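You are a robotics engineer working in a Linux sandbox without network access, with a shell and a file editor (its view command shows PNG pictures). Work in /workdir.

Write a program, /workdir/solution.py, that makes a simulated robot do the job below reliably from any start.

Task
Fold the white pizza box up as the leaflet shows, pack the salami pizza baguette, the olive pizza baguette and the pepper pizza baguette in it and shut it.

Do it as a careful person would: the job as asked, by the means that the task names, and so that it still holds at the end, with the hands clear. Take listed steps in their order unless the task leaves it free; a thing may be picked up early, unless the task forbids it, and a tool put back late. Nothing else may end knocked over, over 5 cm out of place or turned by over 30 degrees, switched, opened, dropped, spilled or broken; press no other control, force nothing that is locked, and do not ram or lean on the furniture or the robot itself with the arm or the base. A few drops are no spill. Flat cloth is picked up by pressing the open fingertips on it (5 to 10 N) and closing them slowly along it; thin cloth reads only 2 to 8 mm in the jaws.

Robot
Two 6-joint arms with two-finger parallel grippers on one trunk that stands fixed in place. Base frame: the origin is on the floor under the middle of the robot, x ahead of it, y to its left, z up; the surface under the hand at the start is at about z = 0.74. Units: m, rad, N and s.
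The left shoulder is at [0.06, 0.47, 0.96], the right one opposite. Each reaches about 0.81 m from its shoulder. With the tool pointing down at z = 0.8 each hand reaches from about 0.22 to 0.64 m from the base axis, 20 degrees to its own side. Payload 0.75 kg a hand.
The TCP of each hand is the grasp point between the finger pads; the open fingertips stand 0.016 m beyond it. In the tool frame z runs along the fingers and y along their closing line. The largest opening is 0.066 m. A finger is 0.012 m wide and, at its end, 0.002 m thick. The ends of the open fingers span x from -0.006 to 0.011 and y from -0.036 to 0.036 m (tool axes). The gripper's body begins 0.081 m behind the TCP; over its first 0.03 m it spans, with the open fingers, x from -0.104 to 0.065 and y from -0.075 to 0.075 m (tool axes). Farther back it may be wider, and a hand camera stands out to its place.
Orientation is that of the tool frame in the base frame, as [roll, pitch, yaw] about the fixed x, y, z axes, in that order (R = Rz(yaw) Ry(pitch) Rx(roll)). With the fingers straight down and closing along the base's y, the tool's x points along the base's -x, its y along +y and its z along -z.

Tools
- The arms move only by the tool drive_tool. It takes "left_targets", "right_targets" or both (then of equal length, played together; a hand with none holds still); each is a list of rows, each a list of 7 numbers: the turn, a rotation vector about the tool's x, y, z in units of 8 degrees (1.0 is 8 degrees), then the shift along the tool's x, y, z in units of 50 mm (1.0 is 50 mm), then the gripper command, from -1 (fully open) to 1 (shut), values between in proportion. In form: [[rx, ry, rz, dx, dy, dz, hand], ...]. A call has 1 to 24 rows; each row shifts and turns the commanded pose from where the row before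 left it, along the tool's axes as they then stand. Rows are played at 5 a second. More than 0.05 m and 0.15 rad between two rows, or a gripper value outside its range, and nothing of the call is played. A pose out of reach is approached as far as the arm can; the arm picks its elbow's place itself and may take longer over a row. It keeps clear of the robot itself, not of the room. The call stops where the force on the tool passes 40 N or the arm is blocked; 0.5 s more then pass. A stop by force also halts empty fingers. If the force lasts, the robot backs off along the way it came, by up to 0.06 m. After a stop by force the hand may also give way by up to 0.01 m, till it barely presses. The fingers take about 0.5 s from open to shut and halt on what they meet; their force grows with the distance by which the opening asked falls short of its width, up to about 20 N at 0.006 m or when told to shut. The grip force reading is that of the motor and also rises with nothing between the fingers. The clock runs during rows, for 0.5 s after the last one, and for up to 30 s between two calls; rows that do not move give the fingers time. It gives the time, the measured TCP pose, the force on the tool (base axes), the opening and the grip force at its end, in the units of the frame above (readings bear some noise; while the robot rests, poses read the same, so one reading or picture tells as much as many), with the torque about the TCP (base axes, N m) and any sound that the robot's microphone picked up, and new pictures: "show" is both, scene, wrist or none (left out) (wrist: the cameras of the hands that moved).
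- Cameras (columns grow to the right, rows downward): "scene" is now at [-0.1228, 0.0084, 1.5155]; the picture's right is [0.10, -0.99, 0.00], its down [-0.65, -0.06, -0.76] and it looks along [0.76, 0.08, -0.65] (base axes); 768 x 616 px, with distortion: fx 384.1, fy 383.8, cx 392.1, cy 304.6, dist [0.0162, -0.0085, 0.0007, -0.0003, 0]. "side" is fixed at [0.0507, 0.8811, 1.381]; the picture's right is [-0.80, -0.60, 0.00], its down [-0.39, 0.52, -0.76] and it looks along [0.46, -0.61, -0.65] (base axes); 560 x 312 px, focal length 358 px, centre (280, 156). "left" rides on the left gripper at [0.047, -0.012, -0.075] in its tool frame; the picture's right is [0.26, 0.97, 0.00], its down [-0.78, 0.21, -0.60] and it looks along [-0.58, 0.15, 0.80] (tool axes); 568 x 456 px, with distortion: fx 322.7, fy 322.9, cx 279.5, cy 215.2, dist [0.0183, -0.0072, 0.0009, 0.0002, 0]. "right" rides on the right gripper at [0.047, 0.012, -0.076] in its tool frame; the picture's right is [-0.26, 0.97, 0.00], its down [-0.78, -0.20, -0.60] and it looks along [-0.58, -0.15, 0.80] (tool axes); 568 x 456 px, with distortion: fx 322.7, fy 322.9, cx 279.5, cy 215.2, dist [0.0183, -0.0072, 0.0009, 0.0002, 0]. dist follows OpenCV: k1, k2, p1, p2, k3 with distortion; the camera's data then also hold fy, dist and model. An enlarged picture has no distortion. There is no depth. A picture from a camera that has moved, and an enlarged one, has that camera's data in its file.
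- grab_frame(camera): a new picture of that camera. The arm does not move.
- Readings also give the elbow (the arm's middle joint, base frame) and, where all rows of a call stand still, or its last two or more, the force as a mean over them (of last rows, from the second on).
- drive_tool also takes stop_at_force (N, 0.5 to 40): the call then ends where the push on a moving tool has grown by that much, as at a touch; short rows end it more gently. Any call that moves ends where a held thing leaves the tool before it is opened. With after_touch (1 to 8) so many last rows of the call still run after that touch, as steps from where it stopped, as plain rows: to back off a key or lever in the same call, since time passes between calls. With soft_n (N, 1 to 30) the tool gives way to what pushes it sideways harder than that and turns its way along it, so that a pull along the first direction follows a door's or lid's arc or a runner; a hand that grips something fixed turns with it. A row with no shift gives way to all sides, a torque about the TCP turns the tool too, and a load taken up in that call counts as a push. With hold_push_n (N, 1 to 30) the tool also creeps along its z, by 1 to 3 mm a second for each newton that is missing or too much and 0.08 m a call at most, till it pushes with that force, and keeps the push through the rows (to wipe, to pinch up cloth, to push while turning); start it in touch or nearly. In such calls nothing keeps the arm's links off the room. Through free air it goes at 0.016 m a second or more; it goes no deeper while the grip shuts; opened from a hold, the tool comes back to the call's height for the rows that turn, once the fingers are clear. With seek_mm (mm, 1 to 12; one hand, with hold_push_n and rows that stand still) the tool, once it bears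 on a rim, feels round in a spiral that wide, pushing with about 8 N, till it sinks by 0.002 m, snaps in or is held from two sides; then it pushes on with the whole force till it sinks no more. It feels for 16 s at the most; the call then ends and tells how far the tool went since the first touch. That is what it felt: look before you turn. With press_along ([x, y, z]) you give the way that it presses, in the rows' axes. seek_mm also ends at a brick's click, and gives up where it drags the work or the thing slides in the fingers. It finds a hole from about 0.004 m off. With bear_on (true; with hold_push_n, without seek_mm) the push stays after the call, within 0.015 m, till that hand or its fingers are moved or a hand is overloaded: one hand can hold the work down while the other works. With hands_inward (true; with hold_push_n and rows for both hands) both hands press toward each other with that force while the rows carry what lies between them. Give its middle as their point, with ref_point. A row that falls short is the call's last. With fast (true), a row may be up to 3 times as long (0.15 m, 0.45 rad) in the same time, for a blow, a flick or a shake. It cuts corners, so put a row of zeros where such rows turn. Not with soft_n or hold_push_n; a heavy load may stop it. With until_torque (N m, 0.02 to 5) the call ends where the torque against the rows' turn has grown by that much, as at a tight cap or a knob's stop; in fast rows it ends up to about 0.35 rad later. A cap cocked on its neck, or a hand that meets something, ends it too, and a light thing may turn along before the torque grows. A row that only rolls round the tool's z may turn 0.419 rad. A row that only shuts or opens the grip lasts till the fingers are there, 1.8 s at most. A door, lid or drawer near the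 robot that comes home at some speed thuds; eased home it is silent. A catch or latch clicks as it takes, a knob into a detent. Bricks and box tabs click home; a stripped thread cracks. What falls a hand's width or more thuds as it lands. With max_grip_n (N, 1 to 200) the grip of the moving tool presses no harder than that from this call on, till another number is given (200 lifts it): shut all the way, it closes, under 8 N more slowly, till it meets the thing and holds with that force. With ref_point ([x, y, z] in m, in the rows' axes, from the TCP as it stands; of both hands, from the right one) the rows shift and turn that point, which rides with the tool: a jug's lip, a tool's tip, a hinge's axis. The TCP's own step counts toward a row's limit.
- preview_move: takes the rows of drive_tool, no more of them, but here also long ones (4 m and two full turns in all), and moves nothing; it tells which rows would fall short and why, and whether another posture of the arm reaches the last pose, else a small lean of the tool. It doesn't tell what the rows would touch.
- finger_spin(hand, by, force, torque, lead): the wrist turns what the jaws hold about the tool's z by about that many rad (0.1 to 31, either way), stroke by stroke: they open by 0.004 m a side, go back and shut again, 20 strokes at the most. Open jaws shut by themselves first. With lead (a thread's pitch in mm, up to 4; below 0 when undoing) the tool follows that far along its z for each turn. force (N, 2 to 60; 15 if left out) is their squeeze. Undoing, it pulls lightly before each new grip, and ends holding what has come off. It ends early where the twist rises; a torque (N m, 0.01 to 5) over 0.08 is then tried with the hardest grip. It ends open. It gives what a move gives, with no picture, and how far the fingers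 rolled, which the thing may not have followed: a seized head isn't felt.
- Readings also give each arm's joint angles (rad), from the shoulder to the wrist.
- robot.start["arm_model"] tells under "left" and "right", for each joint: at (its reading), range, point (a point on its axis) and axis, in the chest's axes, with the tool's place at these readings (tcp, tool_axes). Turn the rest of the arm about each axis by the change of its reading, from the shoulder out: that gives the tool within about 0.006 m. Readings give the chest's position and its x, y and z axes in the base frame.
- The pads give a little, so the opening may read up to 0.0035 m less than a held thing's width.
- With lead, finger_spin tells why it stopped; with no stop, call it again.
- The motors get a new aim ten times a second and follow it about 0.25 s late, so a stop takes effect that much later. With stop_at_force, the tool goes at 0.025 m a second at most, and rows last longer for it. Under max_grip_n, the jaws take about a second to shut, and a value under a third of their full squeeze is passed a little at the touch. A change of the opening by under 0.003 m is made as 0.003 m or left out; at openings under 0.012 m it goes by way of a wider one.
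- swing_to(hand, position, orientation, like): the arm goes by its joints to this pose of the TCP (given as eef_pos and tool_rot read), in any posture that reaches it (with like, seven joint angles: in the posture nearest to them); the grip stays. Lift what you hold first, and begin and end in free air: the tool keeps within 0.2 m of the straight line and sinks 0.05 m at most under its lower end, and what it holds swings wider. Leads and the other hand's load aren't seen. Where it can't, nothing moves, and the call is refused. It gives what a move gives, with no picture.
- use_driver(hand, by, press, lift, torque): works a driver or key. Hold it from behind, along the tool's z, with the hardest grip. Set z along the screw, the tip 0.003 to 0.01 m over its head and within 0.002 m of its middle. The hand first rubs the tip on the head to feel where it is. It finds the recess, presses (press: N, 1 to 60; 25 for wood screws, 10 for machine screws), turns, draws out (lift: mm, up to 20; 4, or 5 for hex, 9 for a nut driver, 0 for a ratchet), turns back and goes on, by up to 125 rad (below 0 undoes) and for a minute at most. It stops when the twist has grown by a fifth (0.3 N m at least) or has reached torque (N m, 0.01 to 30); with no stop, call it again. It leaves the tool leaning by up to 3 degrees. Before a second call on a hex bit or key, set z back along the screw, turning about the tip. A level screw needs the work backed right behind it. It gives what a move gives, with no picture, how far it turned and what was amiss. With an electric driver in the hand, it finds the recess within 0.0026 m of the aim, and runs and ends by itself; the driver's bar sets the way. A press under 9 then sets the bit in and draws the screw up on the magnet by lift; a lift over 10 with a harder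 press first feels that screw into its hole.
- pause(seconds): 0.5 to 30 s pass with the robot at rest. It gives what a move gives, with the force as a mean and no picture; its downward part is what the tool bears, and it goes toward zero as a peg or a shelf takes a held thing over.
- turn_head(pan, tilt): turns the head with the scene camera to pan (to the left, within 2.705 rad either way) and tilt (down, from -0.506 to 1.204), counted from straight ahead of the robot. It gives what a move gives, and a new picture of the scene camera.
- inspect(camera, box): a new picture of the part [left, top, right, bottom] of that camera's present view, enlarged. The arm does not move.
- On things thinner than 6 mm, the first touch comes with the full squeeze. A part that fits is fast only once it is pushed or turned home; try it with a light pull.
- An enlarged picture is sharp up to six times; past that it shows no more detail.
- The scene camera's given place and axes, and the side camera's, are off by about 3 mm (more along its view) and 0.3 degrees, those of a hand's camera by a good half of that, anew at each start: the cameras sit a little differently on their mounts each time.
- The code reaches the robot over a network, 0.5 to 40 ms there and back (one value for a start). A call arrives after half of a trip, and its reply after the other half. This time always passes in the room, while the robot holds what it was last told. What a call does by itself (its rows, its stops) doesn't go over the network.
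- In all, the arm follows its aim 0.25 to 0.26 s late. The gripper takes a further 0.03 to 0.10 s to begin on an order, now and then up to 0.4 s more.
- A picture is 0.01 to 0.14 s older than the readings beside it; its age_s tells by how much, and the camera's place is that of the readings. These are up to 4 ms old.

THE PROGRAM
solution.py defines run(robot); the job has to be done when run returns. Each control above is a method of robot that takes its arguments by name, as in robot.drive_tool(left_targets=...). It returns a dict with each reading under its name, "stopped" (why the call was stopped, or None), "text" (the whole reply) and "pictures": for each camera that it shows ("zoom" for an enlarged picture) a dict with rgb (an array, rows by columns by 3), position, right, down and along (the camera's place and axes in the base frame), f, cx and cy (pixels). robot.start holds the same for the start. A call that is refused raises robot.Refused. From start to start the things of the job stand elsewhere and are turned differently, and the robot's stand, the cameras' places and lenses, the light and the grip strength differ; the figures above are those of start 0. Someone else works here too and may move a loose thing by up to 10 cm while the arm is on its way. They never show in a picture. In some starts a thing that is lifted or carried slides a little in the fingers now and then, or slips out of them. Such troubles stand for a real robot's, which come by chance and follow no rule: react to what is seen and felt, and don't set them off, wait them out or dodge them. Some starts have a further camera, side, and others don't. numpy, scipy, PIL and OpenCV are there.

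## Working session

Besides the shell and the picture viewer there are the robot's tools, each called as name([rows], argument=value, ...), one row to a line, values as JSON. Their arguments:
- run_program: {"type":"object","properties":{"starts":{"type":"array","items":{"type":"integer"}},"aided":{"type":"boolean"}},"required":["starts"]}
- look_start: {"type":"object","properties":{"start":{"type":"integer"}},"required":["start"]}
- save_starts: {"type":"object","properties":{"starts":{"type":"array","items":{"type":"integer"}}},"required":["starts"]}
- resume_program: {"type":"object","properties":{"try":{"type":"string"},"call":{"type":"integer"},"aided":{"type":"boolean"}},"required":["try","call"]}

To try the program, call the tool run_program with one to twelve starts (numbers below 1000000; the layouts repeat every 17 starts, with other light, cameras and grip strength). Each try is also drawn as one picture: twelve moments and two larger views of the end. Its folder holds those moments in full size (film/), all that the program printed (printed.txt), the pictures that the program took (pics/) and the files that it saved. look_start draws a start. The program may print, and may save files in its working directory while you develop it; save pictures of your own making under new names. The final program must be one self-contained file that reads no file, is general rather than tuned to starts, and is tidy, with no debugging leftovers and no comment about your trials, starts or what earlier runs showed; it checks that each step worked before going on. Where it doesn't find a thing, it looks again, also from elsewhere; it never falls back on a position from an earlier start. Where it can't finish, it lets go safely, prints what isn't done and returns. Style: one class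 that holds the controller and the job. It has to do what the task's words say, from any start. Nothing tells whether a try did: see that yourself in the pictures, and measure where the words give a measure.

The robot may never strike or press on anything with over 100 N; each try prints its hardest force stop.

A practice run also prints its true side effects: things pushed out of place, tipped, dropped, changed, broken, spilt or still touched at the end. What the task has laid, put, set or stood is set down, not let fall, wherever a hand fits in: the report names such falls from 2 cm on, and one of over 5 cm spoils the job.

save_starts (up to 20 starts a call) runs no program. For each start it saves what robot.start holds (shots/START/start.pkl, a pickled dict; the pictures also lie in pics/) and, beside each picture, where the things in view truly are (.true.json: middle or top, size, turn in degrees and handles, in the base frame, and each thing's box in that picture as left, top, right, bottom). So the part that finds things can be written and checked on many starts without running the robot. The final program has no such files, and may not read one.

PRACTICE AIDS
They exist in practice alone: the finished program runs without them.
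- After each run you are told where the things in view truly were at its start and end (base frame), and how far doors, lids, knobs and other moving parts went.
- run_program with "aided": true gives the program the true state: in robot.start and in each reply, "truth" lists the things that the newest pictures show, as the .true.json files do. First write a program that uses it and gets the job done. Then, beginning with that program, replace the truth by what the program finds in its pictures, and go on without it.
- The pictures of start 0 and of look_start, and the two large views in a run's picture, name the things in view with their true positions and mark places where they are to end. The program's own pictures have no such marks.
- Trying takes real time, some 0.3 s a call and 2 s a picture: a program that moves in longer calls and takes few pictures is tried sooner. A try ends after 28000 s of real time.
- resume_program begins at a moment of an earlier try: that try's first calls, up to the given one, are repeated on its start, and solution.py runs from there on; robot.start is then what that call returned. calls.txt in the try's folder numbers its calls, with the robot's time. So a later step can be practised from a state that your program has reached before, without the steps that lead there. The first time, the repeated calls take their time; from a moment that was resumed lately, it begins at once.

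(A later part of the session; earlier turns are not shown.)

```bash
cd /workdir; cat sol_chain.py
```

```text
import sys; sys.path.insert(0,'/workdir')
from core import *
Q0=Rz(-90)@DOWN;Q1=Rz(90)@DOWN
QF=Ry(-22)@DOWN
H=0.0495;DRY='dry' in sys.argv[0]
class J(Core):
    def drag(s,dx):
        a=s.L;Q=Q0
        a.free((-0.02,0.1,0.009),Q,0.0,via=[((-0.02,0.1,0.05),Q,0)]);a.push(a.still(5),6);a.push(a.line([(a.aimed()[0]+s.B.T@V(dx,0,0),None,None)],step=0.006),6);a.rep('drag');a.shift(V(0,0,0.04));s.box()
    def edge(s,sg,Y,th): return V(sg*(0.1065+H*cosd(th)),Y,0.0015+H*sind(th))
    def lift(s,a,sg,Y,phi,top):
        Q=Ry(sg*phi)@Q0;w=0.060;A=V(sg*0.101,Y,0.003)
        a.free(A+V(0,0,0.03),Q,w,pt=finger(-sg,w),via=[(A+V(0,0,0.08),Q,w)],tol=0.002)
        a.go(A,Q,w,pt=finger(-sg,w),step=0.006)
        a.push(a.still(4),6)
        a.push([(*a.toread(A,Q,finger(-sg,max(w,0.052))),w) for w in (0.056,0.052,0.048,0.044,0.044,0.044)],6,max_grip_n=8);a.rep('squeezed')
        pt=finger(-sg,a.width)
        a.push(a.line([(a.aimed(pt)[0],Ry(sg*(phi-top))@Q0,None)],pt,astep=4),6);a.rep('rolled')
        a.play(a.line([(a.aimed(pt)[0]+V(0,0,0.01),Ry(sg*(phi-top+15))@Q0,0.066),(a.aimed(pt)[0]+V(0,0,0.06),Q0,0.066)],pt),max_grip_n=200);a.rep('let go');s.box()
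    def scoop(s,a,sg,Y,phi,d,th0):
        Q=Ry(sg*phi)@Q0;w=0.05;pB=finger(sg,w,d);E=s.edge(sg,Y,th0);n=V(sg*cosd(phi),0,-sind(phi))
        a.free(E+n*0.008-Q[:,2]*0.03,Q,w,pt=pB,tol=0.002)
        a.go(E+n*0.008,Q,w,pt=pB,step=0.008);a.rep('beside')
        poses=[]
        for w in list(np.arange(0.044,0.021,-0.006))+list(np.arange(0.022,0.002,-0.003))+[0,0,0]:
            th=max(th0,90-phi-np.degrees(np.arctan2(max(w-0.003,0),d)))
            poses.append((*a.toread(s.edge(sg,Y,th)+n*max(0,w-0.026)/3,Q,finger(sg,max(w,0.003),d)),w if w>0.012 else 0))
        a.play(poses);a.rep('pinched')
    def bend(s,a,sg,Y,th,d,w=None,pitch=0):
        Q=Ry(sg*(90-th))
        a.go((sg*0.1065,Y,0.004),Q@Rx(pitch)@Q0,w,pt=TIP+(Rx(pitch)@Q0).T@V(0,0,d-H),astep=4)
    def begin(s):
        s.R.free((0.3,-0.25,0.3),DOWN)
        s.head(0.45,0.9);s.box();a=s.L
        s.drag(-0.036)
        a.free((-0.08,0,0.06),Q0,0.062);a.calib()
    def near(s):
        a=s.L;sg=-1;Y=0.075;d=0.022
        s.lift(a,sg,Y,20,62)
        s.scoop(a,sg,Y,20,d,s.ang('left side'));s.box()
    def hold(s):
        b=s.R;th=s.ang('left side');s.th=th;s.tilt=52
        P,Q=s.earpose(0,th)
        b.free(P+V(0,-0.02,0.05),Q,0.04,via=[(P+V(0,-0.10,0.12),Q,0.04)]);s.log(np.degrees(b.joints))
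        b.free(P,Q,0.04);b.rep('around')
        a=s.L;a.free((0.118,0.02,0.009),DOWN,0.0,via=[((0.118,0.02,0.06),DOWN,0)]);a.push(a.still(5),12,bear_on=True);a.rep('pressed')
        b.play(b.still(1,0.025)+b.still(1,0.013)+b.still(3,0));b.rep('pinched')
    def earpose(s,rho,th):
        Q=Ry(th-90);return V(0.1065-0.213*cosd(rho),-0.125,0.0015+0.213*sind(rho))+Q@V(0,0,0.018),Q@Rx(s.tilt)@Q1
    def tip(s):
        b=s.R;arc=lambda r0,r1:[(*s.earpose(r,s.th+0.3*r),None) for r in np.linspace(r0,r1,int(abs(r1-r0)/2.5)+1)[1:]]
        b.path(arc(0,52));b.rep('up')
        b.path(arc(52,27));b.rep('down')
        s.L.shift(V(0.02,0,0.06));s.L.rep('off')
        b.path(arc(27,0));b.rep('down');s.box()
    def far(s):
        a=s.L;sg=1;Y=0.03;d=0.014
        a.free((0.13,Y,0.08),Q0,0.05)
        s.scoop(a,sg,Y,0,d,s.ang('right side'));s.zoom((0.1,0.0,0.03),100)
        s.bend(a,sg,Y,144,d);a.rep('bent');s.zoom((0,0.0,0.03),130);s.pause(20);s.bend(a,sg,Y,82,d);a.play(a.still(2,0.03));a.shift(V(0,0,0.06));a.rep('let go');s.box()
    def again(s):
        a=s.L;b=s.R;sg=-1;Y=0.03;d=0.022
        b.play(b.still(2,0.03));b.shift(V(0,-0.03,0.06));b.free((-0.05,-0.28,0.12),lean(s,'right',(0,-0.2,0),38),0.0);s.box()
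        s.pinch(a,sg,Y,d)
        s.bend(a,sg,Y,144,d);a.rep('bent');s.pause(30);s.bend(a,sg,Y,84,d);a.play(a.still(2,0.03));a.shift(V(0,0,0.06));a.rep('let go');s.box()
    def pinch(s,a,sg,Y,d,Q0=Q0):
        th=s.ang('left side' if sg<0 else 'right side');W=Ry(sg*(90-th));P=V(sg*0.1065,Y,0.0015)+W@V(0,0,H-d)
        a.free(P+W@V(0,0,0.04),W@Q0,0.03,via=[(P+V(0,0,0.07),W@Q0,0.03)]);a.free(P,W@Q0,0.03)
        a.play(a.still(1,0.02)+a.still(1,0.013)+a.still(3,0));a.rep('pinched')
    def anchor(s,X):
        b=s.R;P=V(X,-0.195,0.003);Q=lean(s,'right',P,38)
        b.free(P+V(0,0,0.007),Q,0.0,via=[(P+V(0,0,0.04),Q,0)]);b.push(b.still(5),8,bear_on=True);b.rep('anchor')
    def ear(s,sg,end,pitch):
        a=s.L;k=sg*end;r=0.046;h=0.027
        def pose(al,th,up=0):
            W=Ry(sg*(90-th))@Rz(k*al);return V(sg*0.1065,end*0.1033,0.0015)+W@V(0,end*r,h+up),W@Rx(end*pitch)@(Q0 if k>0 else Q1)
        th=s.ang('left side' if sg<0 else 'right side');al=s.ang(('left' if sg<0 else 'right')+(' front' if end<0 else ' back')+' ear')
        a.free(*pose(al,th,0.035),0.03,via=[(*pose(al,th,0.06),0.03)]);a.free(*pose(al,th),0.03)
        a.play(a.still(1,0.02)+a.still(1,0.013)+a.still(3,0));a.rep('pinched')
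        a.path([(*pose(x,85),None) for x in np.arange(5,151,5)]);a.rep('spun');s.pause(20);a.rep('held')
        a.path([(*pose(x,85),None) for x in np.arange(145,79,-5)]);a.play(a.still(2,0.024));a.shift(V(0,0,0.05));a.rep('let go');s.box()
    def poke(s,sg,end,Q):
        a=s.L;k=sg*end;r=0.04;h=0.05;th=s.ang('left side' if sg<0 else 'right side');pt=TIP-V(0,0,0.02)
        def pose(al,up=0,off=0.009):
            P=V(sg*0.1065,end*0.1033,0.0015)+Ry(sg*(90-th))@Rz(k*al)@V(sg*off,end*r,h);P[2]=h+up
            return P,upright(s,'left',P+V(0,0,-0.02),Q)
        a.free(*pose(0,0.035,0.018),0,via=[(*pose(140,0.06),0),(*pose(0,0.05,0.018),0)],pt=pt);a.free(*pose(0,0,0.018),0,pt=pt);a.rep('beside')
        a.path([(*pose(x),None) for x in np.arange(7,134,9)],pt);a.rep('swept')
        s.pause(20);a.rep('held')
        a.path([(*pose(x),None) for x in np.arange(120,59,-10)]+[(*pose(60,0.045),None),(*pose(140,0.06),None)],pt);a.rep('let go');s.box()
    def backears(s):
        s.anchor(0);s.ear(1,1,0);s.ear(-1,1,0)
    def frontears(s):
        Q=Rx(-27)@Q1;s.poke(1,-1,Q);s.poke(-1,-1,Q);s.zoom((0,0,0.03),130)
    def inner(s,be,at,off):
        d=lambda x:V(0,sind(x),cosd(x))
        return V(0,-0.1065,0.0507)+0.0069*d(min(max(be/2,be-13),90))+at*d(be)+off*d(be-90)
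    def rise(s):
        a=s.L;b=s.R;X=-0.075;r=0.088
        tool=lambda P,t=40:upright(s,'right',P,lean(s,'right',P,t))
        b.shift(V(0,0,0.03));s.box();P=V(X,-0.24,0.035);b.free(P,tool(P),0)
        s.pinch(a,-1,0.035,0.024,Rx(-20)@Q1);Pa,Qa=a.aimed()
        a.shift(V(0.009,0,0.06),step=0.01);a.rep('lifted')
        P=V(X,-0.1065-r,0.009);b.free(P,tool(P),0,via=[(P+V(0,-0.03,0.01),tool(P),0)]);b.rep('under');s.zoom((0,-0.1,0.03),130)
        Pa=V(-0.1065,0.035,0.0015)+Ry(2)@V(0,0,H-0.024);Qa=Ry(2)@Rx(-20)@Q1;a.go(Pa+V(0,0,-0.002),Qa,step=0.01);a.rep('lowered')
        if s.ang('front wall')<5 and not DRY: raise Abort('not under')
        c0=s.c.copy();d=s.B@V(0,-0.09,0)
        for ths in (range(10,50,5),range(50,91,5)):
            L,R=[],[]
            for th in ths:
                s.c=c0+d*(1-cosd(th));P=V(X,-0.1065-r*cosd(th)-0.005*sind(th),0.0015+r*sind(th))
                L.append((*a.toread(Pa+V(0,0,-0.002),Qa,TIP),0));R.append((*b.toread(P,tool(P),TIP),0))
            both(s,L,R);b.rep('raised')
        s.box();s.zoom((0,-0.1,0.03),130)
    def over(s):
        a=s.L;b=s.R;X=-0.075
        tool=lambda P,t=35:upright(s,'right',P,lean(s,'right',P,t))
        for b0 in (0,40,80):
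            b.path([(P,tool(P),0) for P in [s.inner(be,0.029,0.005)+V(X,0,0) for be in range(b0+8,b0+41,8)]]);b.rep('over')
        s.zoom((0,-0.1,0.03),130)
    def tuckpose(s,be,up=0,gap=0.004,at=0.041):
        P=s.inner(be,at,0.0025)+V(0.045,0,up);w=P[1]+0.108+gap
        return (*s.L.toread(P,upright(s,'left',P,Rx(-3)@DOWN),finger(1,w)),w)
    def straddle(s):
        a=s.L;b=s.R;pose=s.tuckpose
        a.play(a.still(2,0.03));a.shift(V(0,0.02,0.07));a.rep('left off');s.box()
        be=s.ang('wall top')+s.ang('inner wall');P=s.inner(be,0.041,0.0025)+V(0.045,0,0);Q=upright(s,'left',P,Rx(-3)@DOWN);w=0.061
        a.free(P+V(0,0,0.035),Q,w,pt=finger(1,w),via=[(P+V(0,0.1,0.07),Q,w)])
        a.play([pose(be,u,0.01) for u in (0.025,0.015,0.007,0)]+[pose(b) for b in np.linspace(be,112,6)[1:]]);a.rep('taken')
        b.shift(V(0,0,0.05));b.shift(V(-0.01,-0.08,0.01));a.rep('alone')
    def tuck(s):
        a=s.L;pose=s.tuckpose
        a.play([pose(b,-0.003) for b in range(116,137,5)]);a.rep('down')
        a.play([pose(b,-0.004,0.002) for b in range(140,161,5)]);a.rep('down')
        a.play([pose(160,-0.004,0.002)]*2);a.rep('down')
        a.play([(*pose(x,0,0)[:2],0) for x in (165,170,175,180,180,180)]);a.rep('squeezed');s.zoom((0,-0.1,0.03),100)
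        a.play([(*pose(180,u,0)[:2],0) for u in (0.002,0.004,0.006,0.008,0.008)]);a.rep('eased')
    def rock(s):
        a=s.L;X=0.045
        def pose(r,z):
            P=V(X,-0.108,z);return P,upright(s,'left',P,Rx(r)@DOWN),0
        for k in range(4):
            for r,z in ((-10,0.013),(3,0.013)):
                a.path([pose(r,z)]*3,finger(-1,a.width),astep=3);a.rep('rock %d'%r);s.log(s.now.get('sound'))
        s.zoom((0,-0.1,0.03),100)
        a.play(a.still(2,0.04));a.shift(V(0,0,0.06));a.rep('let go');s.box();s.zoom((0,-0.1,0.03),100)
    def grasp(s,rho=0,dz=0):
        W=Ry(rho);return V(0.13,0,0)+W@(V(-0.1065,-0.04,0.028)-V(0.13,0,0))+V(0,0,dz),W@Rx(47)@Q1
    def take2(s):
        a=s.L;b=s.R
        a.free((0,0.25,0.16),Rx(-30)@Q0,0)
        P,Q=s.grasp();b.free(P-Q[:,2]*0.05,Q,0.03,via=[(P-Q[:,2]*0.09+V(0,0,0.02),Q,0.03)]);b.free(P,Q,0.03)
        b.play(b.still(1,0.02)+b.still(1,0.013)+b.still(3,0));b.rep('pinched')
        b.carry(0.44,0.14,0);b.rep('carried');s.box()
    def chain(s,be,la,fl,X=0,at=0.042):
        d=lambda x:V(0,cosd(x),sind(x))
        return V(X,0.1065,0.0015)+0.0494*d(be)+0.2016*d(be+la)+at*d(be+la+fl)
    def flap(s,be,la,fl,X=0,at=0.018,w=0):
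        return s.chain(be,la,fl,X,at),Rx(be+la+fl-90)@QF,w
    def lidup(s):
        a=s.L;b=s.R;X=-0.04;Q=Rx(-45)@QF;w=0.045;d=0.022;pt=finger(1,w)
        a.free((X,0.42,0.04),Q,w,pt=pt,via=[((X,0.40,0.12),Q,w)])
        b.path([(*s.grasp(r),None) for r in (3,6,9,12,15)]);b.rep('rolled')
        a.path([((X,0.41,0.015),Q,w),((X,0.381,0.006),Q,w)],pt,step=0.008);a.rep('under')
        b.path([(*s.grasp(r),None) for r in (12,9,6,3,0)]);b.play(b.still(2,0.03));b.shift(V(0,-0.01,0.08));b.rep('off');s.box();s.floor(-0.03,-0.03,16)
        a.path([(s.chain(t*.55,t*.45,0,X),Rx(-45-t/3)@QF,w) for t in range(6,31,3)],finger(1,w,d));a.rep('up')
        a.play([(*a.toread(s.chain(16.5,13.5,0,X),Rx(-55)@QF,finger(1,max(w,0.003),d)),w) for w in (0.037,0.029,0.021,0.013,0,0,0)]);a.rep('pinched')
        a.path([s.flap(t,13.5+t/8,0,X) for t in range(20,91,5)]);a.rep('up');s.zoom((0,0.1,0.1),170)
        a.path([s.flap(90,t,0,X,0.022) for t in (27,30,33)]);a.rep('up')
        s.pause(20);a.rep('held')
        a.path([s.flap(t,t*.4,0,X) for t in range(85,49,-5)]);a.rep('back');a.play(a.still(2,0.04));a.shift(-a.aimed()[1][:,2]*0.04);a.rep('let go');s.box()
    def floor(s,X,Y,F):
        b=s.R;P=V(X,Y,0.003);Q=upright(s,'right',P,lean(s,'right',P,35))
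        b.free(P+V(0,0,0.007),Q,0.0,via=[(P+V(0,0,0.10),Q,0)]);b.push(b.still(6),F,bear_on=True);b.rep('anchor')
    def wing(s,sg):
        a=s.L;be,la=s.ang('back wall'),s.ang('lid');r=0.024
        def pose(al,up=0):
            W=Rx(be+la-90)@Rz(-sg*al);P=s.chain(be,la,0,sg*0.1015,0)+W@V(sg*(r+0.3*up),0,-0.036+up)
            return P,W@Ry(sg*(28 if sg<0 else np.clip(12+al/5,0,28)))@DOWN
        a.free(*pose(0,0.05),0.04,via=[(*pose(0,0.09),0.04)]);a.free(*pose(0),0.04)
        a.play(a.still(1,0.026)+a.still(1,0.013)+a.still(3,0));a.rep('pinched')
        for x0 in (0,50,100):
            a.path([(*pose(x),None) for x in np.arange(x0+5,x0+51,5)]);a.rep('spun')
        s.zoom((0,0.2,0.15),150);s.pause(20);s.pause(20);a.rep('held')
        a.path([(*pose(x),None) for x in np.arange(145,92,-5)]);a.play(a.still(2,0.024));a.shift(-a.aimed()[1][:,2]*0.07);a.rep('let go');s.box()
    def nearwing(s): s.var=1;s.wing(-1)
    def farwing(s): s.var=1;s.wing(1)
    def fold(s):
        a=s.L;X=0.02;be,la,fl=s.ang('back wall'),s.ang('lid'),s.ang('lid flap')
        a.free(*s.flap(be,la,fl,X,0.06,0.04),via=[s.flap(be,la,fl,X,0.09,0.04)]);a.free(*s.flap(be,la,fl,X,0.018,0.04))
        a.play(a.still(1,0.026)+a.still(1,0.013)+a.still(3,0));a.rep('pinched')
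        pose=lambda t:s.flap(be+(42-be)*min(t/50,1),la+(13-la)*min(t/50,1),t,X)
        for t0 in (0,50,100):
            a.path([pose(t) for t in range(t0+5,min(t0+51,146),5)]);a.rep('bent')
        s.pause(20);s.pause(20);a.rep('held')
        a.path([pose(t) for t in range(145,92,-3)]);a.play(a.still(2,0.03));a.shift(-a.aimed()[1][:,2]*0.05);a.rep('let go');s.box();s.zoom((0,0.2,0.1),150)
    def hold_pose(s,a,c,u,pitch,off,roll):
        """grip of a baguette lying at c along u (box frame)"""
        if u@(s.B.T@(s.c-kin.SH[a.h])+c)<0: u=-u
        return c-u*off,rotmat(-u*np.sign(u[1])*np.radians(roll))@Rz(np.degrees(np.arctan2(u[1],u[0])))@Ry(-pitch)@DOWN
    def can(s,a,P,Q):
        for dz in (0,0.08):
            p,R=a.toread(P+V(0,0,dz),Q,TIP);q=kin.ik(a.h,p,R)
            if q is None or (q<LO).any() or (q>HI).any() or np.linalg.norm(p-kin.L3*R[:,2]-kin.SH[a.h])>0.598: return False
        return True
    def way(s,a,c,u,slot,v=V(0,1,0)):
        for pitch,off,roll in ((0,0,0),(10,0,0),(18,0,3),(25,0,4),(27,0.010,5)):
            g=s.hold_pose(a,c,u,pitch,off,roll),s.hold_pose(a,slot,v,pitch,off,roll)
            if all(s.can(a,*x) for x in g): s.log('way',a.h,pitch,off);return g
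    def park(s,a):
        P=V(0.30,0.42,1.06) if a is s.L else V(0.33,-0.3,0.98)
        a.free(s.B.T@(P-s.c),s.B.T@(Q0 if a is s.L else Q1),via=[(np.maximum(a.aimed()[0],V(-9,-9,0.11))+V(0,0,0.01),None,None)],tries=0)
    def move(s,a,g):
        (P,Q),(P2,Q2)=g;up=V(0,0,0.085);dz=V(0,0,0.001 if a is s.R else -0.002)
        a.free(P+V(0,0,0.03),Q,0.066,via=[(P+V(0,0,0.12),Q,0.066)]);a.go(P+dz,step=0.008);a.rep('around')
        a.play(a.still(7,0),max_grip_n=4.5);a.rep('gripped')
        if a.width<0.04 and not DRY: raise Abort('grip')
        a.free(P2+V(0,0,0.03),Q2,via=[(P+up,Q,None),(P2+up,Q2,None)]);a.rep('above')
        a.go(P2+dz-V(0,0,0.001),step=0.006);a.rep('down');w=a.width+0.008
        a.play(a.still(4,w),max_grip_n=200);a.shift(V(0,0,0.085),step=0.015);a.rep('off')
    def bag(s,n):
        t=s.T[n+' pizza baguette'];c=s.B.T@(np.array(t['centre'])-s.c);c[2]=0.008
        return c,s.B.T@V(cosd(t['yaw']),sind(t['yaw']),0)
    def clear(s):
        s.park(s.L);s.R.shift(V(0,0,0.09));s.park(s.R);s.box()
    def pack(s):
        for n,X in (('salami',0.055),('olive',0),('pepper',-0.054)):
            slot=V(X,0.008,0.007);c,u=s.bag(n)
            g=s.way(s.R,c,u,slot)
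            if g: s.move(s.R,g);s.park(s.R)
            else:
                g=s.way(s.L,c,u,slot)
                if not g and X<-0.05: g=s.way(s.R,c,u,V(X,-0.005,0.007),V(0.05,0.999,0));s.move(s.R,g);s.park(s.R);continue
                if not g:
                    c0=V(-0.045,-0.005,0.007);s.move(s.R,s.way(s.R,c,u,c0,V(0.15,0.989,0)));s.park(s.R);c,u=(c0,V(0,1,0)) if DRY else s.bag(n);s.log(c*1000,u);g=s.way(s.L,c,u,slot)
                s.move(s.L,g);s.park(s.L)
            s.box();s.log(n,s.bag(n)[0]*1000,s.bag(n)[1]*100)
        s.zoom((0,0,0.03),150)
    def onlid(s,be,la,r,off=0.005,X=0):
        A=be+la;P=s.chain(be,la,0,X,r-0.2016)+off*V(0,sind(A),-cosd(A))
        return P,upright(s,'left',P,Rx(min(A-42,68-np.clip(A-135,0,25)*0.6)-90)@Ry(-15)@DOWN),0
    def lower(s):
        a=s.L;b=s.R;s.box();be,la=s.ang('back wall'),s.ang('lid')
        P,Q=s.grasp(0,0.004);b.free(P+V(0,0,0.04),Q,0.024,via=[(P+V(0,-0.03,0.08),Q,0.024)]);b.go(P,step=0.01)
        b.play(b.still(1,0.013)+b.still(3,0));b.rep('pinched')
        P,Q,_=s.onlid(be,la,0.09,0.02);a.free(P,Q,0,via=[((0,0.38,0.28),Rx(-50)@QF,0),((0,0.37,0.16),Q,0),(P+V(0,0.07,0),Q,0)]);a.rep('behind')
        for k0 in (0,0.5):
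            a.path([s.onlid(be+(90-be)*k,la+(25-la)*k,0.09) for k in k0+np.arange(1,7)/12]);a.rep('pushed')
        a.path([s.onlid(90,t,0.09) for t in (29,33,37)]);a.rep('pushed');s.zoom((0,0.05,0.08),130)
        b.play(b.still(2,0.024));b.path([(b.aimed()[0]+V(0,-0.04,0.045),None,None),(b.aimed()[0]+V(0,-0.11,0.07),None,None)]);b.rep('off')
        b.free((-0.02,-0.114,0.035),Rx(40)@Q1,0,via=[((-0.02,-0.135,0.08),Rx(40)@Q1,0),((-0.02,-0.13,0.04),None,0)])
    def wingsin(s):
        a=s.L;b=s.R
        for t0 in (37,47):
            a.path([s.onlid(90,t,0.09) for t in (t0+3,t0+7,t0+10)]);a.rep('pushed')
        if s.ang('lid')<46 and not DRY: s.zoom((0,0.0,0.05),110);raise Abort('jam')
        a.path([s.onlid(90,57+k,0.09+0.008*k) for k in range(1,11)]);a.rep('slid')
        b.free((-0.02,-0.125,0.07),via=[((-0.02,-0.125,0.04),None,0)]);s.box()
        a.path([s.onlid(90,t,0.17) for t in (70,73,75,76)]);a.rep('pushed');s.zoom((0,-0.05,0.05),90)
    def shut(s):
        a=s.L;b=s.R
        b.go((-0.02,-0.092,0.07),step=0.005);b.rep('flap');s.zoom((0,-0.05,0.05),90)
        a.path([s.onlid(90,t,0.17) for t in (78,80,82,84)]);a.rep('pushed')
        b.path([((-0.02,-0.125,0.07),None,0),((-0.02,-0.125,0.04),None,0)]);s.zoom((0,-0.05,0.05),90)
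        a.path([s.onlid(90,t,0.17) for t in (86,88,90,92,93)]);a.rep('pushed');s.pause(10);s.zoom((0,-0.05,0.05),90)
        for k in range(3): a.shift(V(0,0,0.015));a.rep('lifted')
        s.pause(10);a.rep('left');s.zoom((0,-0.05,0.05),90)
def run(robot): staged(J,robot,['begin','near','hold','tip','far','again','backears','frontears','rise','over','straddle','tuck','rock','take2','lidup','nearwing','farwing','fold','clear','pack','lower','wingsin','shut'])
```

```bash
cd /workdir; cat core.py
```

```text
import numpy as np, cv2, kin
from scipy.spatial.transform import Rotation as Rot
from boxm import *
np.set_printoptions(precision=1,suppress=True,linewidth=170)
DOWN=np.diag([-1.,1,-1])
def Rz(a): return Rot.from_euler('z',a,degrees=True).as_matrix()
def Ry(a): return Rot.from_euler('y',a,degrees=True).as_matrix()
def Rx(a): return Rot.from_euler('x',a,degrees=True).as_matrix()
def sind(a): return np.sin(np.radians(a))
def cosd(a): return np.cos(np.radians(a))
def V(*a): return np.array(a,float)
def grip(w): return float(np.clip(1-2*w/0.066,-1,1))
def rotvec(R): return Rot.from_matrix(R).as_rotvec()
def rotmat(w): return Rot.from_rotvec(w).as_matrix()
LO=V(-3.0,-1.75,0.2,-3.0,0.05,-3.0);HI=V(3.0,1.21,3.0,3.0,2.17,3.0)
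def lagmodel(q,way):
    d=kin.L1*np.sin(q[1]+kin.A1)+kin.L2*np.sin(q[1]+q[2])-0.42
    return np.radians(V(0,-0.42-3.6*d,0.15+1.9*d,0,-0.15-1.3*d,0)+way*V(0.15,0.95+2.1*d,0.45,0.25,0.3,0.2))
SHORT={'left side':'LS','right side':'RS','left front ear':'LF','right front ear':'RF','left back ear':'LB','right back ear':'RB','front wall':'FW','wall top':'WT','inner wall':'IW','back wall':'BW','lid':'LID','left lid wing':'LW','right lid wing':'RW','lid flap':'FL'}
TIP=V(0.002,0,0.016)
def finger(sg,w,back=0.,out=0.): return V(0.002,sg*(w/2+out),0.016-back)
class Abort(Exception): pass
class Arm:
    def __init__(a,job,h):
        a.job=job;a.h=h;a.way=np.zeros(6);a.bias=(np.zeros(3),np.eye(3));a.extra=np.zeros(6);a.lost=False
        a.w=a.width;a.sync()
    def read(a,k): return a.job.now[a.h+'_'+k]
    @property
    def width(a): return a.read('grip_width')
    @property
    def joints(a): return np.delete(a.read('joint angles'),2)
    def reading(a): return np.array(a.read('eef_pos')),Rot.from_euler('xyz',a.read('tool_rot')).as_matrix()
    def sync(a): a.sent=a.reading();a.aim=a.reading();a.q=a.solve(*a.aim,check=False);a.ext=a.q.copy();a.way=np.zeros(6);a.extra=np.zeros(6);a.lead=np.zeros(6);a.lost=False
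    def solve(a,p,R,check=True):
        q=kin.ik(a.h,p,R)
        if check and (q is None or (q<LO).any() or (q>HI).any()): raise Abort('out of reach %s %s %s'%(a.h,p*1000,q if q is None else np.degrees(q)))
        return q
    # box frame <-> read frame
    def toread(a,P,Q,pt):
        j=a.job;R=j.B@Q;return j.c+j.B@np.array(P)-R@pt-a.bias[0],a.bias[1].T@R
    def frombox(a,pose,pt=TIP):
        j=a.job;R=a.bias[1]@pose[1];return j.B.T@(pose[0]+a.bias[0]+R@pt-j.c),j.B.T@R
    def at(a,pt=TIP): return a.frombox(a.reading(),pt)
    def aimed(a,pt=TIP): return a.frombox(a.aim,pt)
    def line(a,keys,pt=TIP,step=0.025,astep=5.5):
        """keys: (P,Q,w) in the box frame -> read poses"""
        (p,R),w0=a.aimed(pt),a.w;out=[]
        for P,Q,w in keys:
            P=p if P is None else np.array(P,float);Q=R if Q is None else Q;w=w0 if w is None else w
            v=rotvec(R.T@Q);n=int(max(1,np.ceil(np.linalg.norm(P-p)/step),np.ceil(np.degrees(np.linalg.norm(v))/astep)))
            out+=[(*a.toread(p+(P-p)*k/n,R@rotmat(v*k/n),pt),w0+(w-w0)*k/n) for k in range(1,n+1)]
            p,R,w0=P,Q,w
        return out
    def rows(a,poses,lead=True):
        out=[]
        for p,R,w in poses:
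            q=a.solve(p,R);d=q-a.ext
            if lead is True:
                flip=(d*a.way<=0)&(np.abs(d)>np.radians(0.06));a.way=np.where(flip,np.sign(d),a.way);a.ext=np.where(d*a.way>0,q,a.ext)
                a.lead=lagmodel(q,a.way)+a.extra
            else: a.ext=q
            a.q=q;a.aim=(p,R);a.w=w
            P,Q=kin.fk(a.h,q+a.lead)
            p0,R0=a.sent;v=rotvec(R0.T@Q);n=int(max(1,np.ceil(np.linalg.norm(P-p0)/0.049),np.ceil(np.linalg.norm(v)/0.148)))
            for k in range(n): out.append([float(x) for x in (*(v/n/np.radians(8)),*((R0@rotmat(v*k/n)).T@(P-p0)/n/0.05),grip(w))])
            a.sent=(P,Q)
        return out
    def play(a,poses,lead=True,**kw):
        for p,R,w in poses: a.solve(p,R)
        rows=a.rows(poses,lead);j=a.job
        for i in range(0,len(rows),24):
            k=dict(kw)
            if i+24<len(rows): k.pop('show',None)
            j.take(j.r.drive_tool(**{a.h+'_targets':rows[i:i+24]},**k))
            if j.now['stopped']: a.sync();return False
            if 'out of reach' in j.now['text']: raise Abort('short')
        return True
    def path(a,keys,pt=TIP,step=0.025,astep=5.5,**kw): return a.play(a.line(keys,pt,step,astep),**kw)
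    def go(a,P=None,Q=None,w=None,**kw): return a.path([(P,Q,w)],**kw)
    def shift(a,d,w=None,**kw): return a.go(a.aimed()[0]+d,None,w,**kw)
    def err(a):
        p,R=a.reading();return a.job.B.T@(p+R@TIP-a.aim[0]-a.aim[1]@TIP)
    def free(a,P=None,Q=None,w=None,pt=TIP,via=(),tol=0.0015,atol=0.6,tries=3,**kw):
        if a.lost: a.resync()
        poses=a.line(list(via)+[(P,Q,w)],pt)
        if len(poses)>1:
            (p,R,_),(p1,R1,w1)=poses[-2:];v=rotvec(R.T@R1)
            poses[-1:]=[(p+(p1-p)*k,R@rotmat(v*k),w1) for k in (.6,.88,1)]
        if len(poses)>6: a.extra*=0
        es=[]
        if not a.play(poses,**kw): raise Abort('stopped')
        for k in range(tries+1):
            ang=np.degrees(np.linalg.norm(rotvec(a.reading()[1].T@a.aim[1])));es.append(np.r_[a.err()*1000,ang])
            if k==tries or np.linalg.norm(a.err())<tol and ang<atol: break
            e=a.q-a.solve(*a.reading(),check=False);e=np.where(np.abs(e)>np.radians(0.07),e,0)
            back=e*a.way<0
            a.extra=np.clip(a.extra+np.where(back,-0.3*np.sign(e)*np.abs(lagmodel(a.q,1)-lagmodel(a.q,0)),0.9*e),-0.025,0.025)
            a.way=np.where(e!=0,np.sign(e),a.way);a.ext=a.q.copy();a.play(a.still(1))
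        if a.job.verbose: a.job.log('   free',*es)
    def resync(a):
        j=a.job;p,R=a.reading()
        j.take(j.r.swing_to(hand=a.h,position=[float(x) for x in p],orientation=[float(x) for x in a.read('tool_rot')],like=a.read('joint angles')));a.sync()
    def press(a,pt,depth=0.006,z0=None):
        """lower until the aim lies `depth` under where the tool rests"""
        for k in range(5):
            e=a.err()[2]
            if k and abs(e-depth)<0.0012: break
            a.shift(V(0,0,-(depth-e)) if k or z0 is None else V(0,0,z0-depth-a.aimed(pt)[0][2]),step=0.004)
    def push(a,poses,force,way=(0,0,-1),**kw):
        u=a.sent[1].T@a.job.B@np.array(way,float)
        a.lost=True
        return a.play(poses,lead='keep',hold_push_n=force,press_along=[float(x) for x in u],**kw)
    def carry(a,x,y,yaw,lift=0.002):
        j=a.job;p,R=a.aim;c=j.c.copy();y0=np.degrees(np.arctan2(j.B[1,0],j.B[0,0]));d=V(x,y,c[2])-c
        n=int(max(2,np.linalg.norm(d)/0.008,abs(yaw-y0)/2))
        a.play([(c+d*k+Rz((yaw-y0)*k)@(p-c),Rz((yaw-y0)*k)@R,a.w) for k in np.linspace(0,1,n+1)[1:]]);j.c=c+d;j.B=Rz(yaw)
    def still(a,n,w=None): return [(*a.aim,a.w if w is None else w)]*n
    def rep(a,tag=''):
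        j=a.job;w=a.width
        j.log(tag,'| t %.0f'%j.now['time_s'],'y-',a.at(finger(-1,w))[0]*1000,'y+',a.at(finger(1,w))[0]*1000,'w %.1f'%(w*1000),'gf',a.read('gripper_force'),'e',a.err()*1000,'F',j.B.T@a.read('contact_force'),'|',j.state())
    def calib(a,keep=None):
        import cal1;j=a.job
        pic=j.grab(a.h);m=np.ones(len(cal1.PTS),bool) if keep is None else keep(cal1.PTS)
        (c1,R1),nin,n,e,sd=cal1.fit(pic,cal1.PTS[m]@j.B.T+j.c,cal1.NRM[m]@j.B.T)
        c0,R0=cam_pose(pic);D=R1@R0.T;p=a.reading()[0];b=c1+D@(p-c0)-p;a.bias=(b*V(1,1,0),D)
        j.log('calib',nin,n,sd[:3]*1000,j.B.T@b*1000,j.B.T@np.degrees(rotvec(D)))
class Core:
    verbose=False
    def __init__(s,robot):
        s.r=robot;s.now=robot.start;s.T={};s.f=open('log.txt','w');s.cam={};s.rec=[];s.take(robot.start)
        s.L=Arm(s,'left');s.R=Arm(s,'right');s.c=V(0,0,.74);s.B=np.eye(3)
    def log(s,*a): print(*a,file=s.f,flush=True)
    def take(s,r):
        if 'left_eef_pos' in r: s.now=r
        for t in r.get('truth') or []: s.T[t['name']]=t
        s.seen=[t['name'] for t in r.get('truth') or []]
        for k,p in (r.get('pictures') or {}).items(): s.cam[k]=p
        if hasattr(s,'R') and 'left_eef_pos' in r: s.rec.append((r['time_s'],[(kin.ik(a.h,*a.sent),a.joints,np.r_[a.read('contact_force'),a.read('torque')],a.way.copy(),a.reading()) for a in (s.L,s.R)]))
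        extra=[l for l in r['text'].split('\n') if l and not l.startswith(('left_','right_','time_s','chest','head pan','left joints','right joints','stops so'))]
        if extra and 'left_eef_pos' in r and r is not s.r.start: s.log('   text:',' / '.join(extra)[:260])
        return r
    def box(s): s.c,s.B=true_box({k:v for k,v in s.T.items() if k in s.seen or k=='white pizza box'})
    def ang(s,n): return s.T['white pizza box '+n]['now']
    def state(s):
        b=s.T['white pizza box'];d=s.B.T@(np.array(b['centre'])-s.c)*1000
        a=' '.join('%s %.0f'%(v,s.ang(k)) for k,v in SHORT.items() if 'white pizza box '+k in s.seen and abs(s.ang(k))>0.5)
        return 'box %.0f %.0f %.0f y%.0f t%.0f %s'%(*d,b['yaw'],b['tilt'],a)
    def zoom(s,P=(0,0,0.03),half=80,cam='scene'):
        u,v=project(s.cam[cam],s.c+s.B@np.array(P));H,W=(616,768) if cam=='scene' else (456,568)
        u=np.clip(u,half,W-half);v=np.clip(v,half*.8,H-half*.8)
        return s.take(s.r.inspect(camera=cam,box=[int(u-half),int(v-half*.8),int(u+half),int(v+half*.8)]))['pictures']['zoom']
    def head(s,pan,tilt): s.take(s.r.turn_head(pan=pan,tilt=tilt))
    def grab(s,cam): return s.take(s.r.grab_frame(camera=cam))['pictures'][cam]
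    def pause(s,t): s.take(s.r.pause(seconds=t))
def main(cls,robot):
    j=cls(robot)
    try: j.run()
    except Abort as e: j.log('ABORT',e);print('ABORT',e)
    import pickle;pickle.dump(j.rec,open('rec.pkl','wb'))
def lean(job,h,P,tilt,spin=0):
    """tool pointing away from the shoulder, in the box frame"""
    d=job.c+job.B@np.array(P)-kin.SH[h]
    return job.B.T@Rz(np.degrees(np.arctan2(d[1],d[0])))@Ry(-tilt)@DOWN@Rz(spin)
def staged(cls,robot,stages,stop=None):
    """dev only: run the stages, saving the state after each so that resume_program can go on from there"""
    import pickle,glob,traceback
    j=cls(robot);key=lambda r:'state_%.1f_%.4f_%.4f.pkl'%(r['time_s'],r['left_eef_pos'][0],r['right_eef_pos'][1]);done=[]
    if robot.start['time_s']>0.5:
        best=None
        for f in glob.glob('/workdir/runs/*/state_*.pkl'):
            t,a,b=map(float,f.split('state_')[1][:-4].split('_'));e=abs(t-robot.start['time_s'])/3+abs(a-robot.start['left_eef_pos'][0])*300+abs(b-robot.start['right_eef_pos'][1])*300
            if best is None or e<best[0]: best=(e,f)
        j.log('resume',best);d,l,r,done=pickle.load(open(best[1],'rb'));T=j.T;j.__dict__.update(d);j.T.update(T);j.L.__dict__.update(l);j.R.__dict__.update(r)
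    try:
        for n in stages:
            if n in done: continue
            getattr(j,n)();done.append(n)
            d={k:v for k,v in j.__dict__.items() if k not in('r','now','f','rec','L','R','seen','cam')};d['cam']={k:{a:b for a,b in v.items() if a!='rgb'} for k,v in j.cam.items()}
            pickle.dump((d,*[{k:v for k,v in a.__dict__.items() if k!='job'} for a in (j.L,j.R)],done),open(key(j.now),'wb'));j.log('== %s done at %.1f'%(n,j.now['time_s']))
    except Abort as e: j.log('ABORT',e);print('ABORT',e)
    except Exception: j.log(traceback.format_exc());print('ERR')
def upright(job,h,P,Q):
    """Q leaned toward the shoulder no more than the reach asks"""
    d=job.c+job.B@np.array(P)-kin.SH[h];u=job.B.T@V(d[1],-d[0],0)/np.hypot(d[0],d[1]);L=kin.L3+0.016
    for t in np.arange(0,60,0.5):
        R=rotmat(u*np.radians(t))@Q
        if np.linalg.norm(d-L*job.B@R[:,2])<0.583: break
    return R
def both(j,L,R,**kw):
    for a,ps in((j.L,L),(j.R,R)):
        for p,Q,w in ps: a.solve(p,Q)
    rl,rr=[],[]
    for l,r in zip(L,R):
        x,y=j.L.rows([l]),j.R.rows([r]);n=max(len(x),len(y))
        rl+=x+[[0.]*6+x[-1][6:]]*(n-len(x));rr+=y+[[0.]*6+y[-1][6:]]*(n-len(y))
    for i in range(0,len(rl),24):
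        j.take(j.r.drive_tool(left_targets=rl[i:i+24],right_targets=rr[i:i+24],**kw))
        if j.now['stopped']: j.L.sync();j.R.sync();return False
    return True
```

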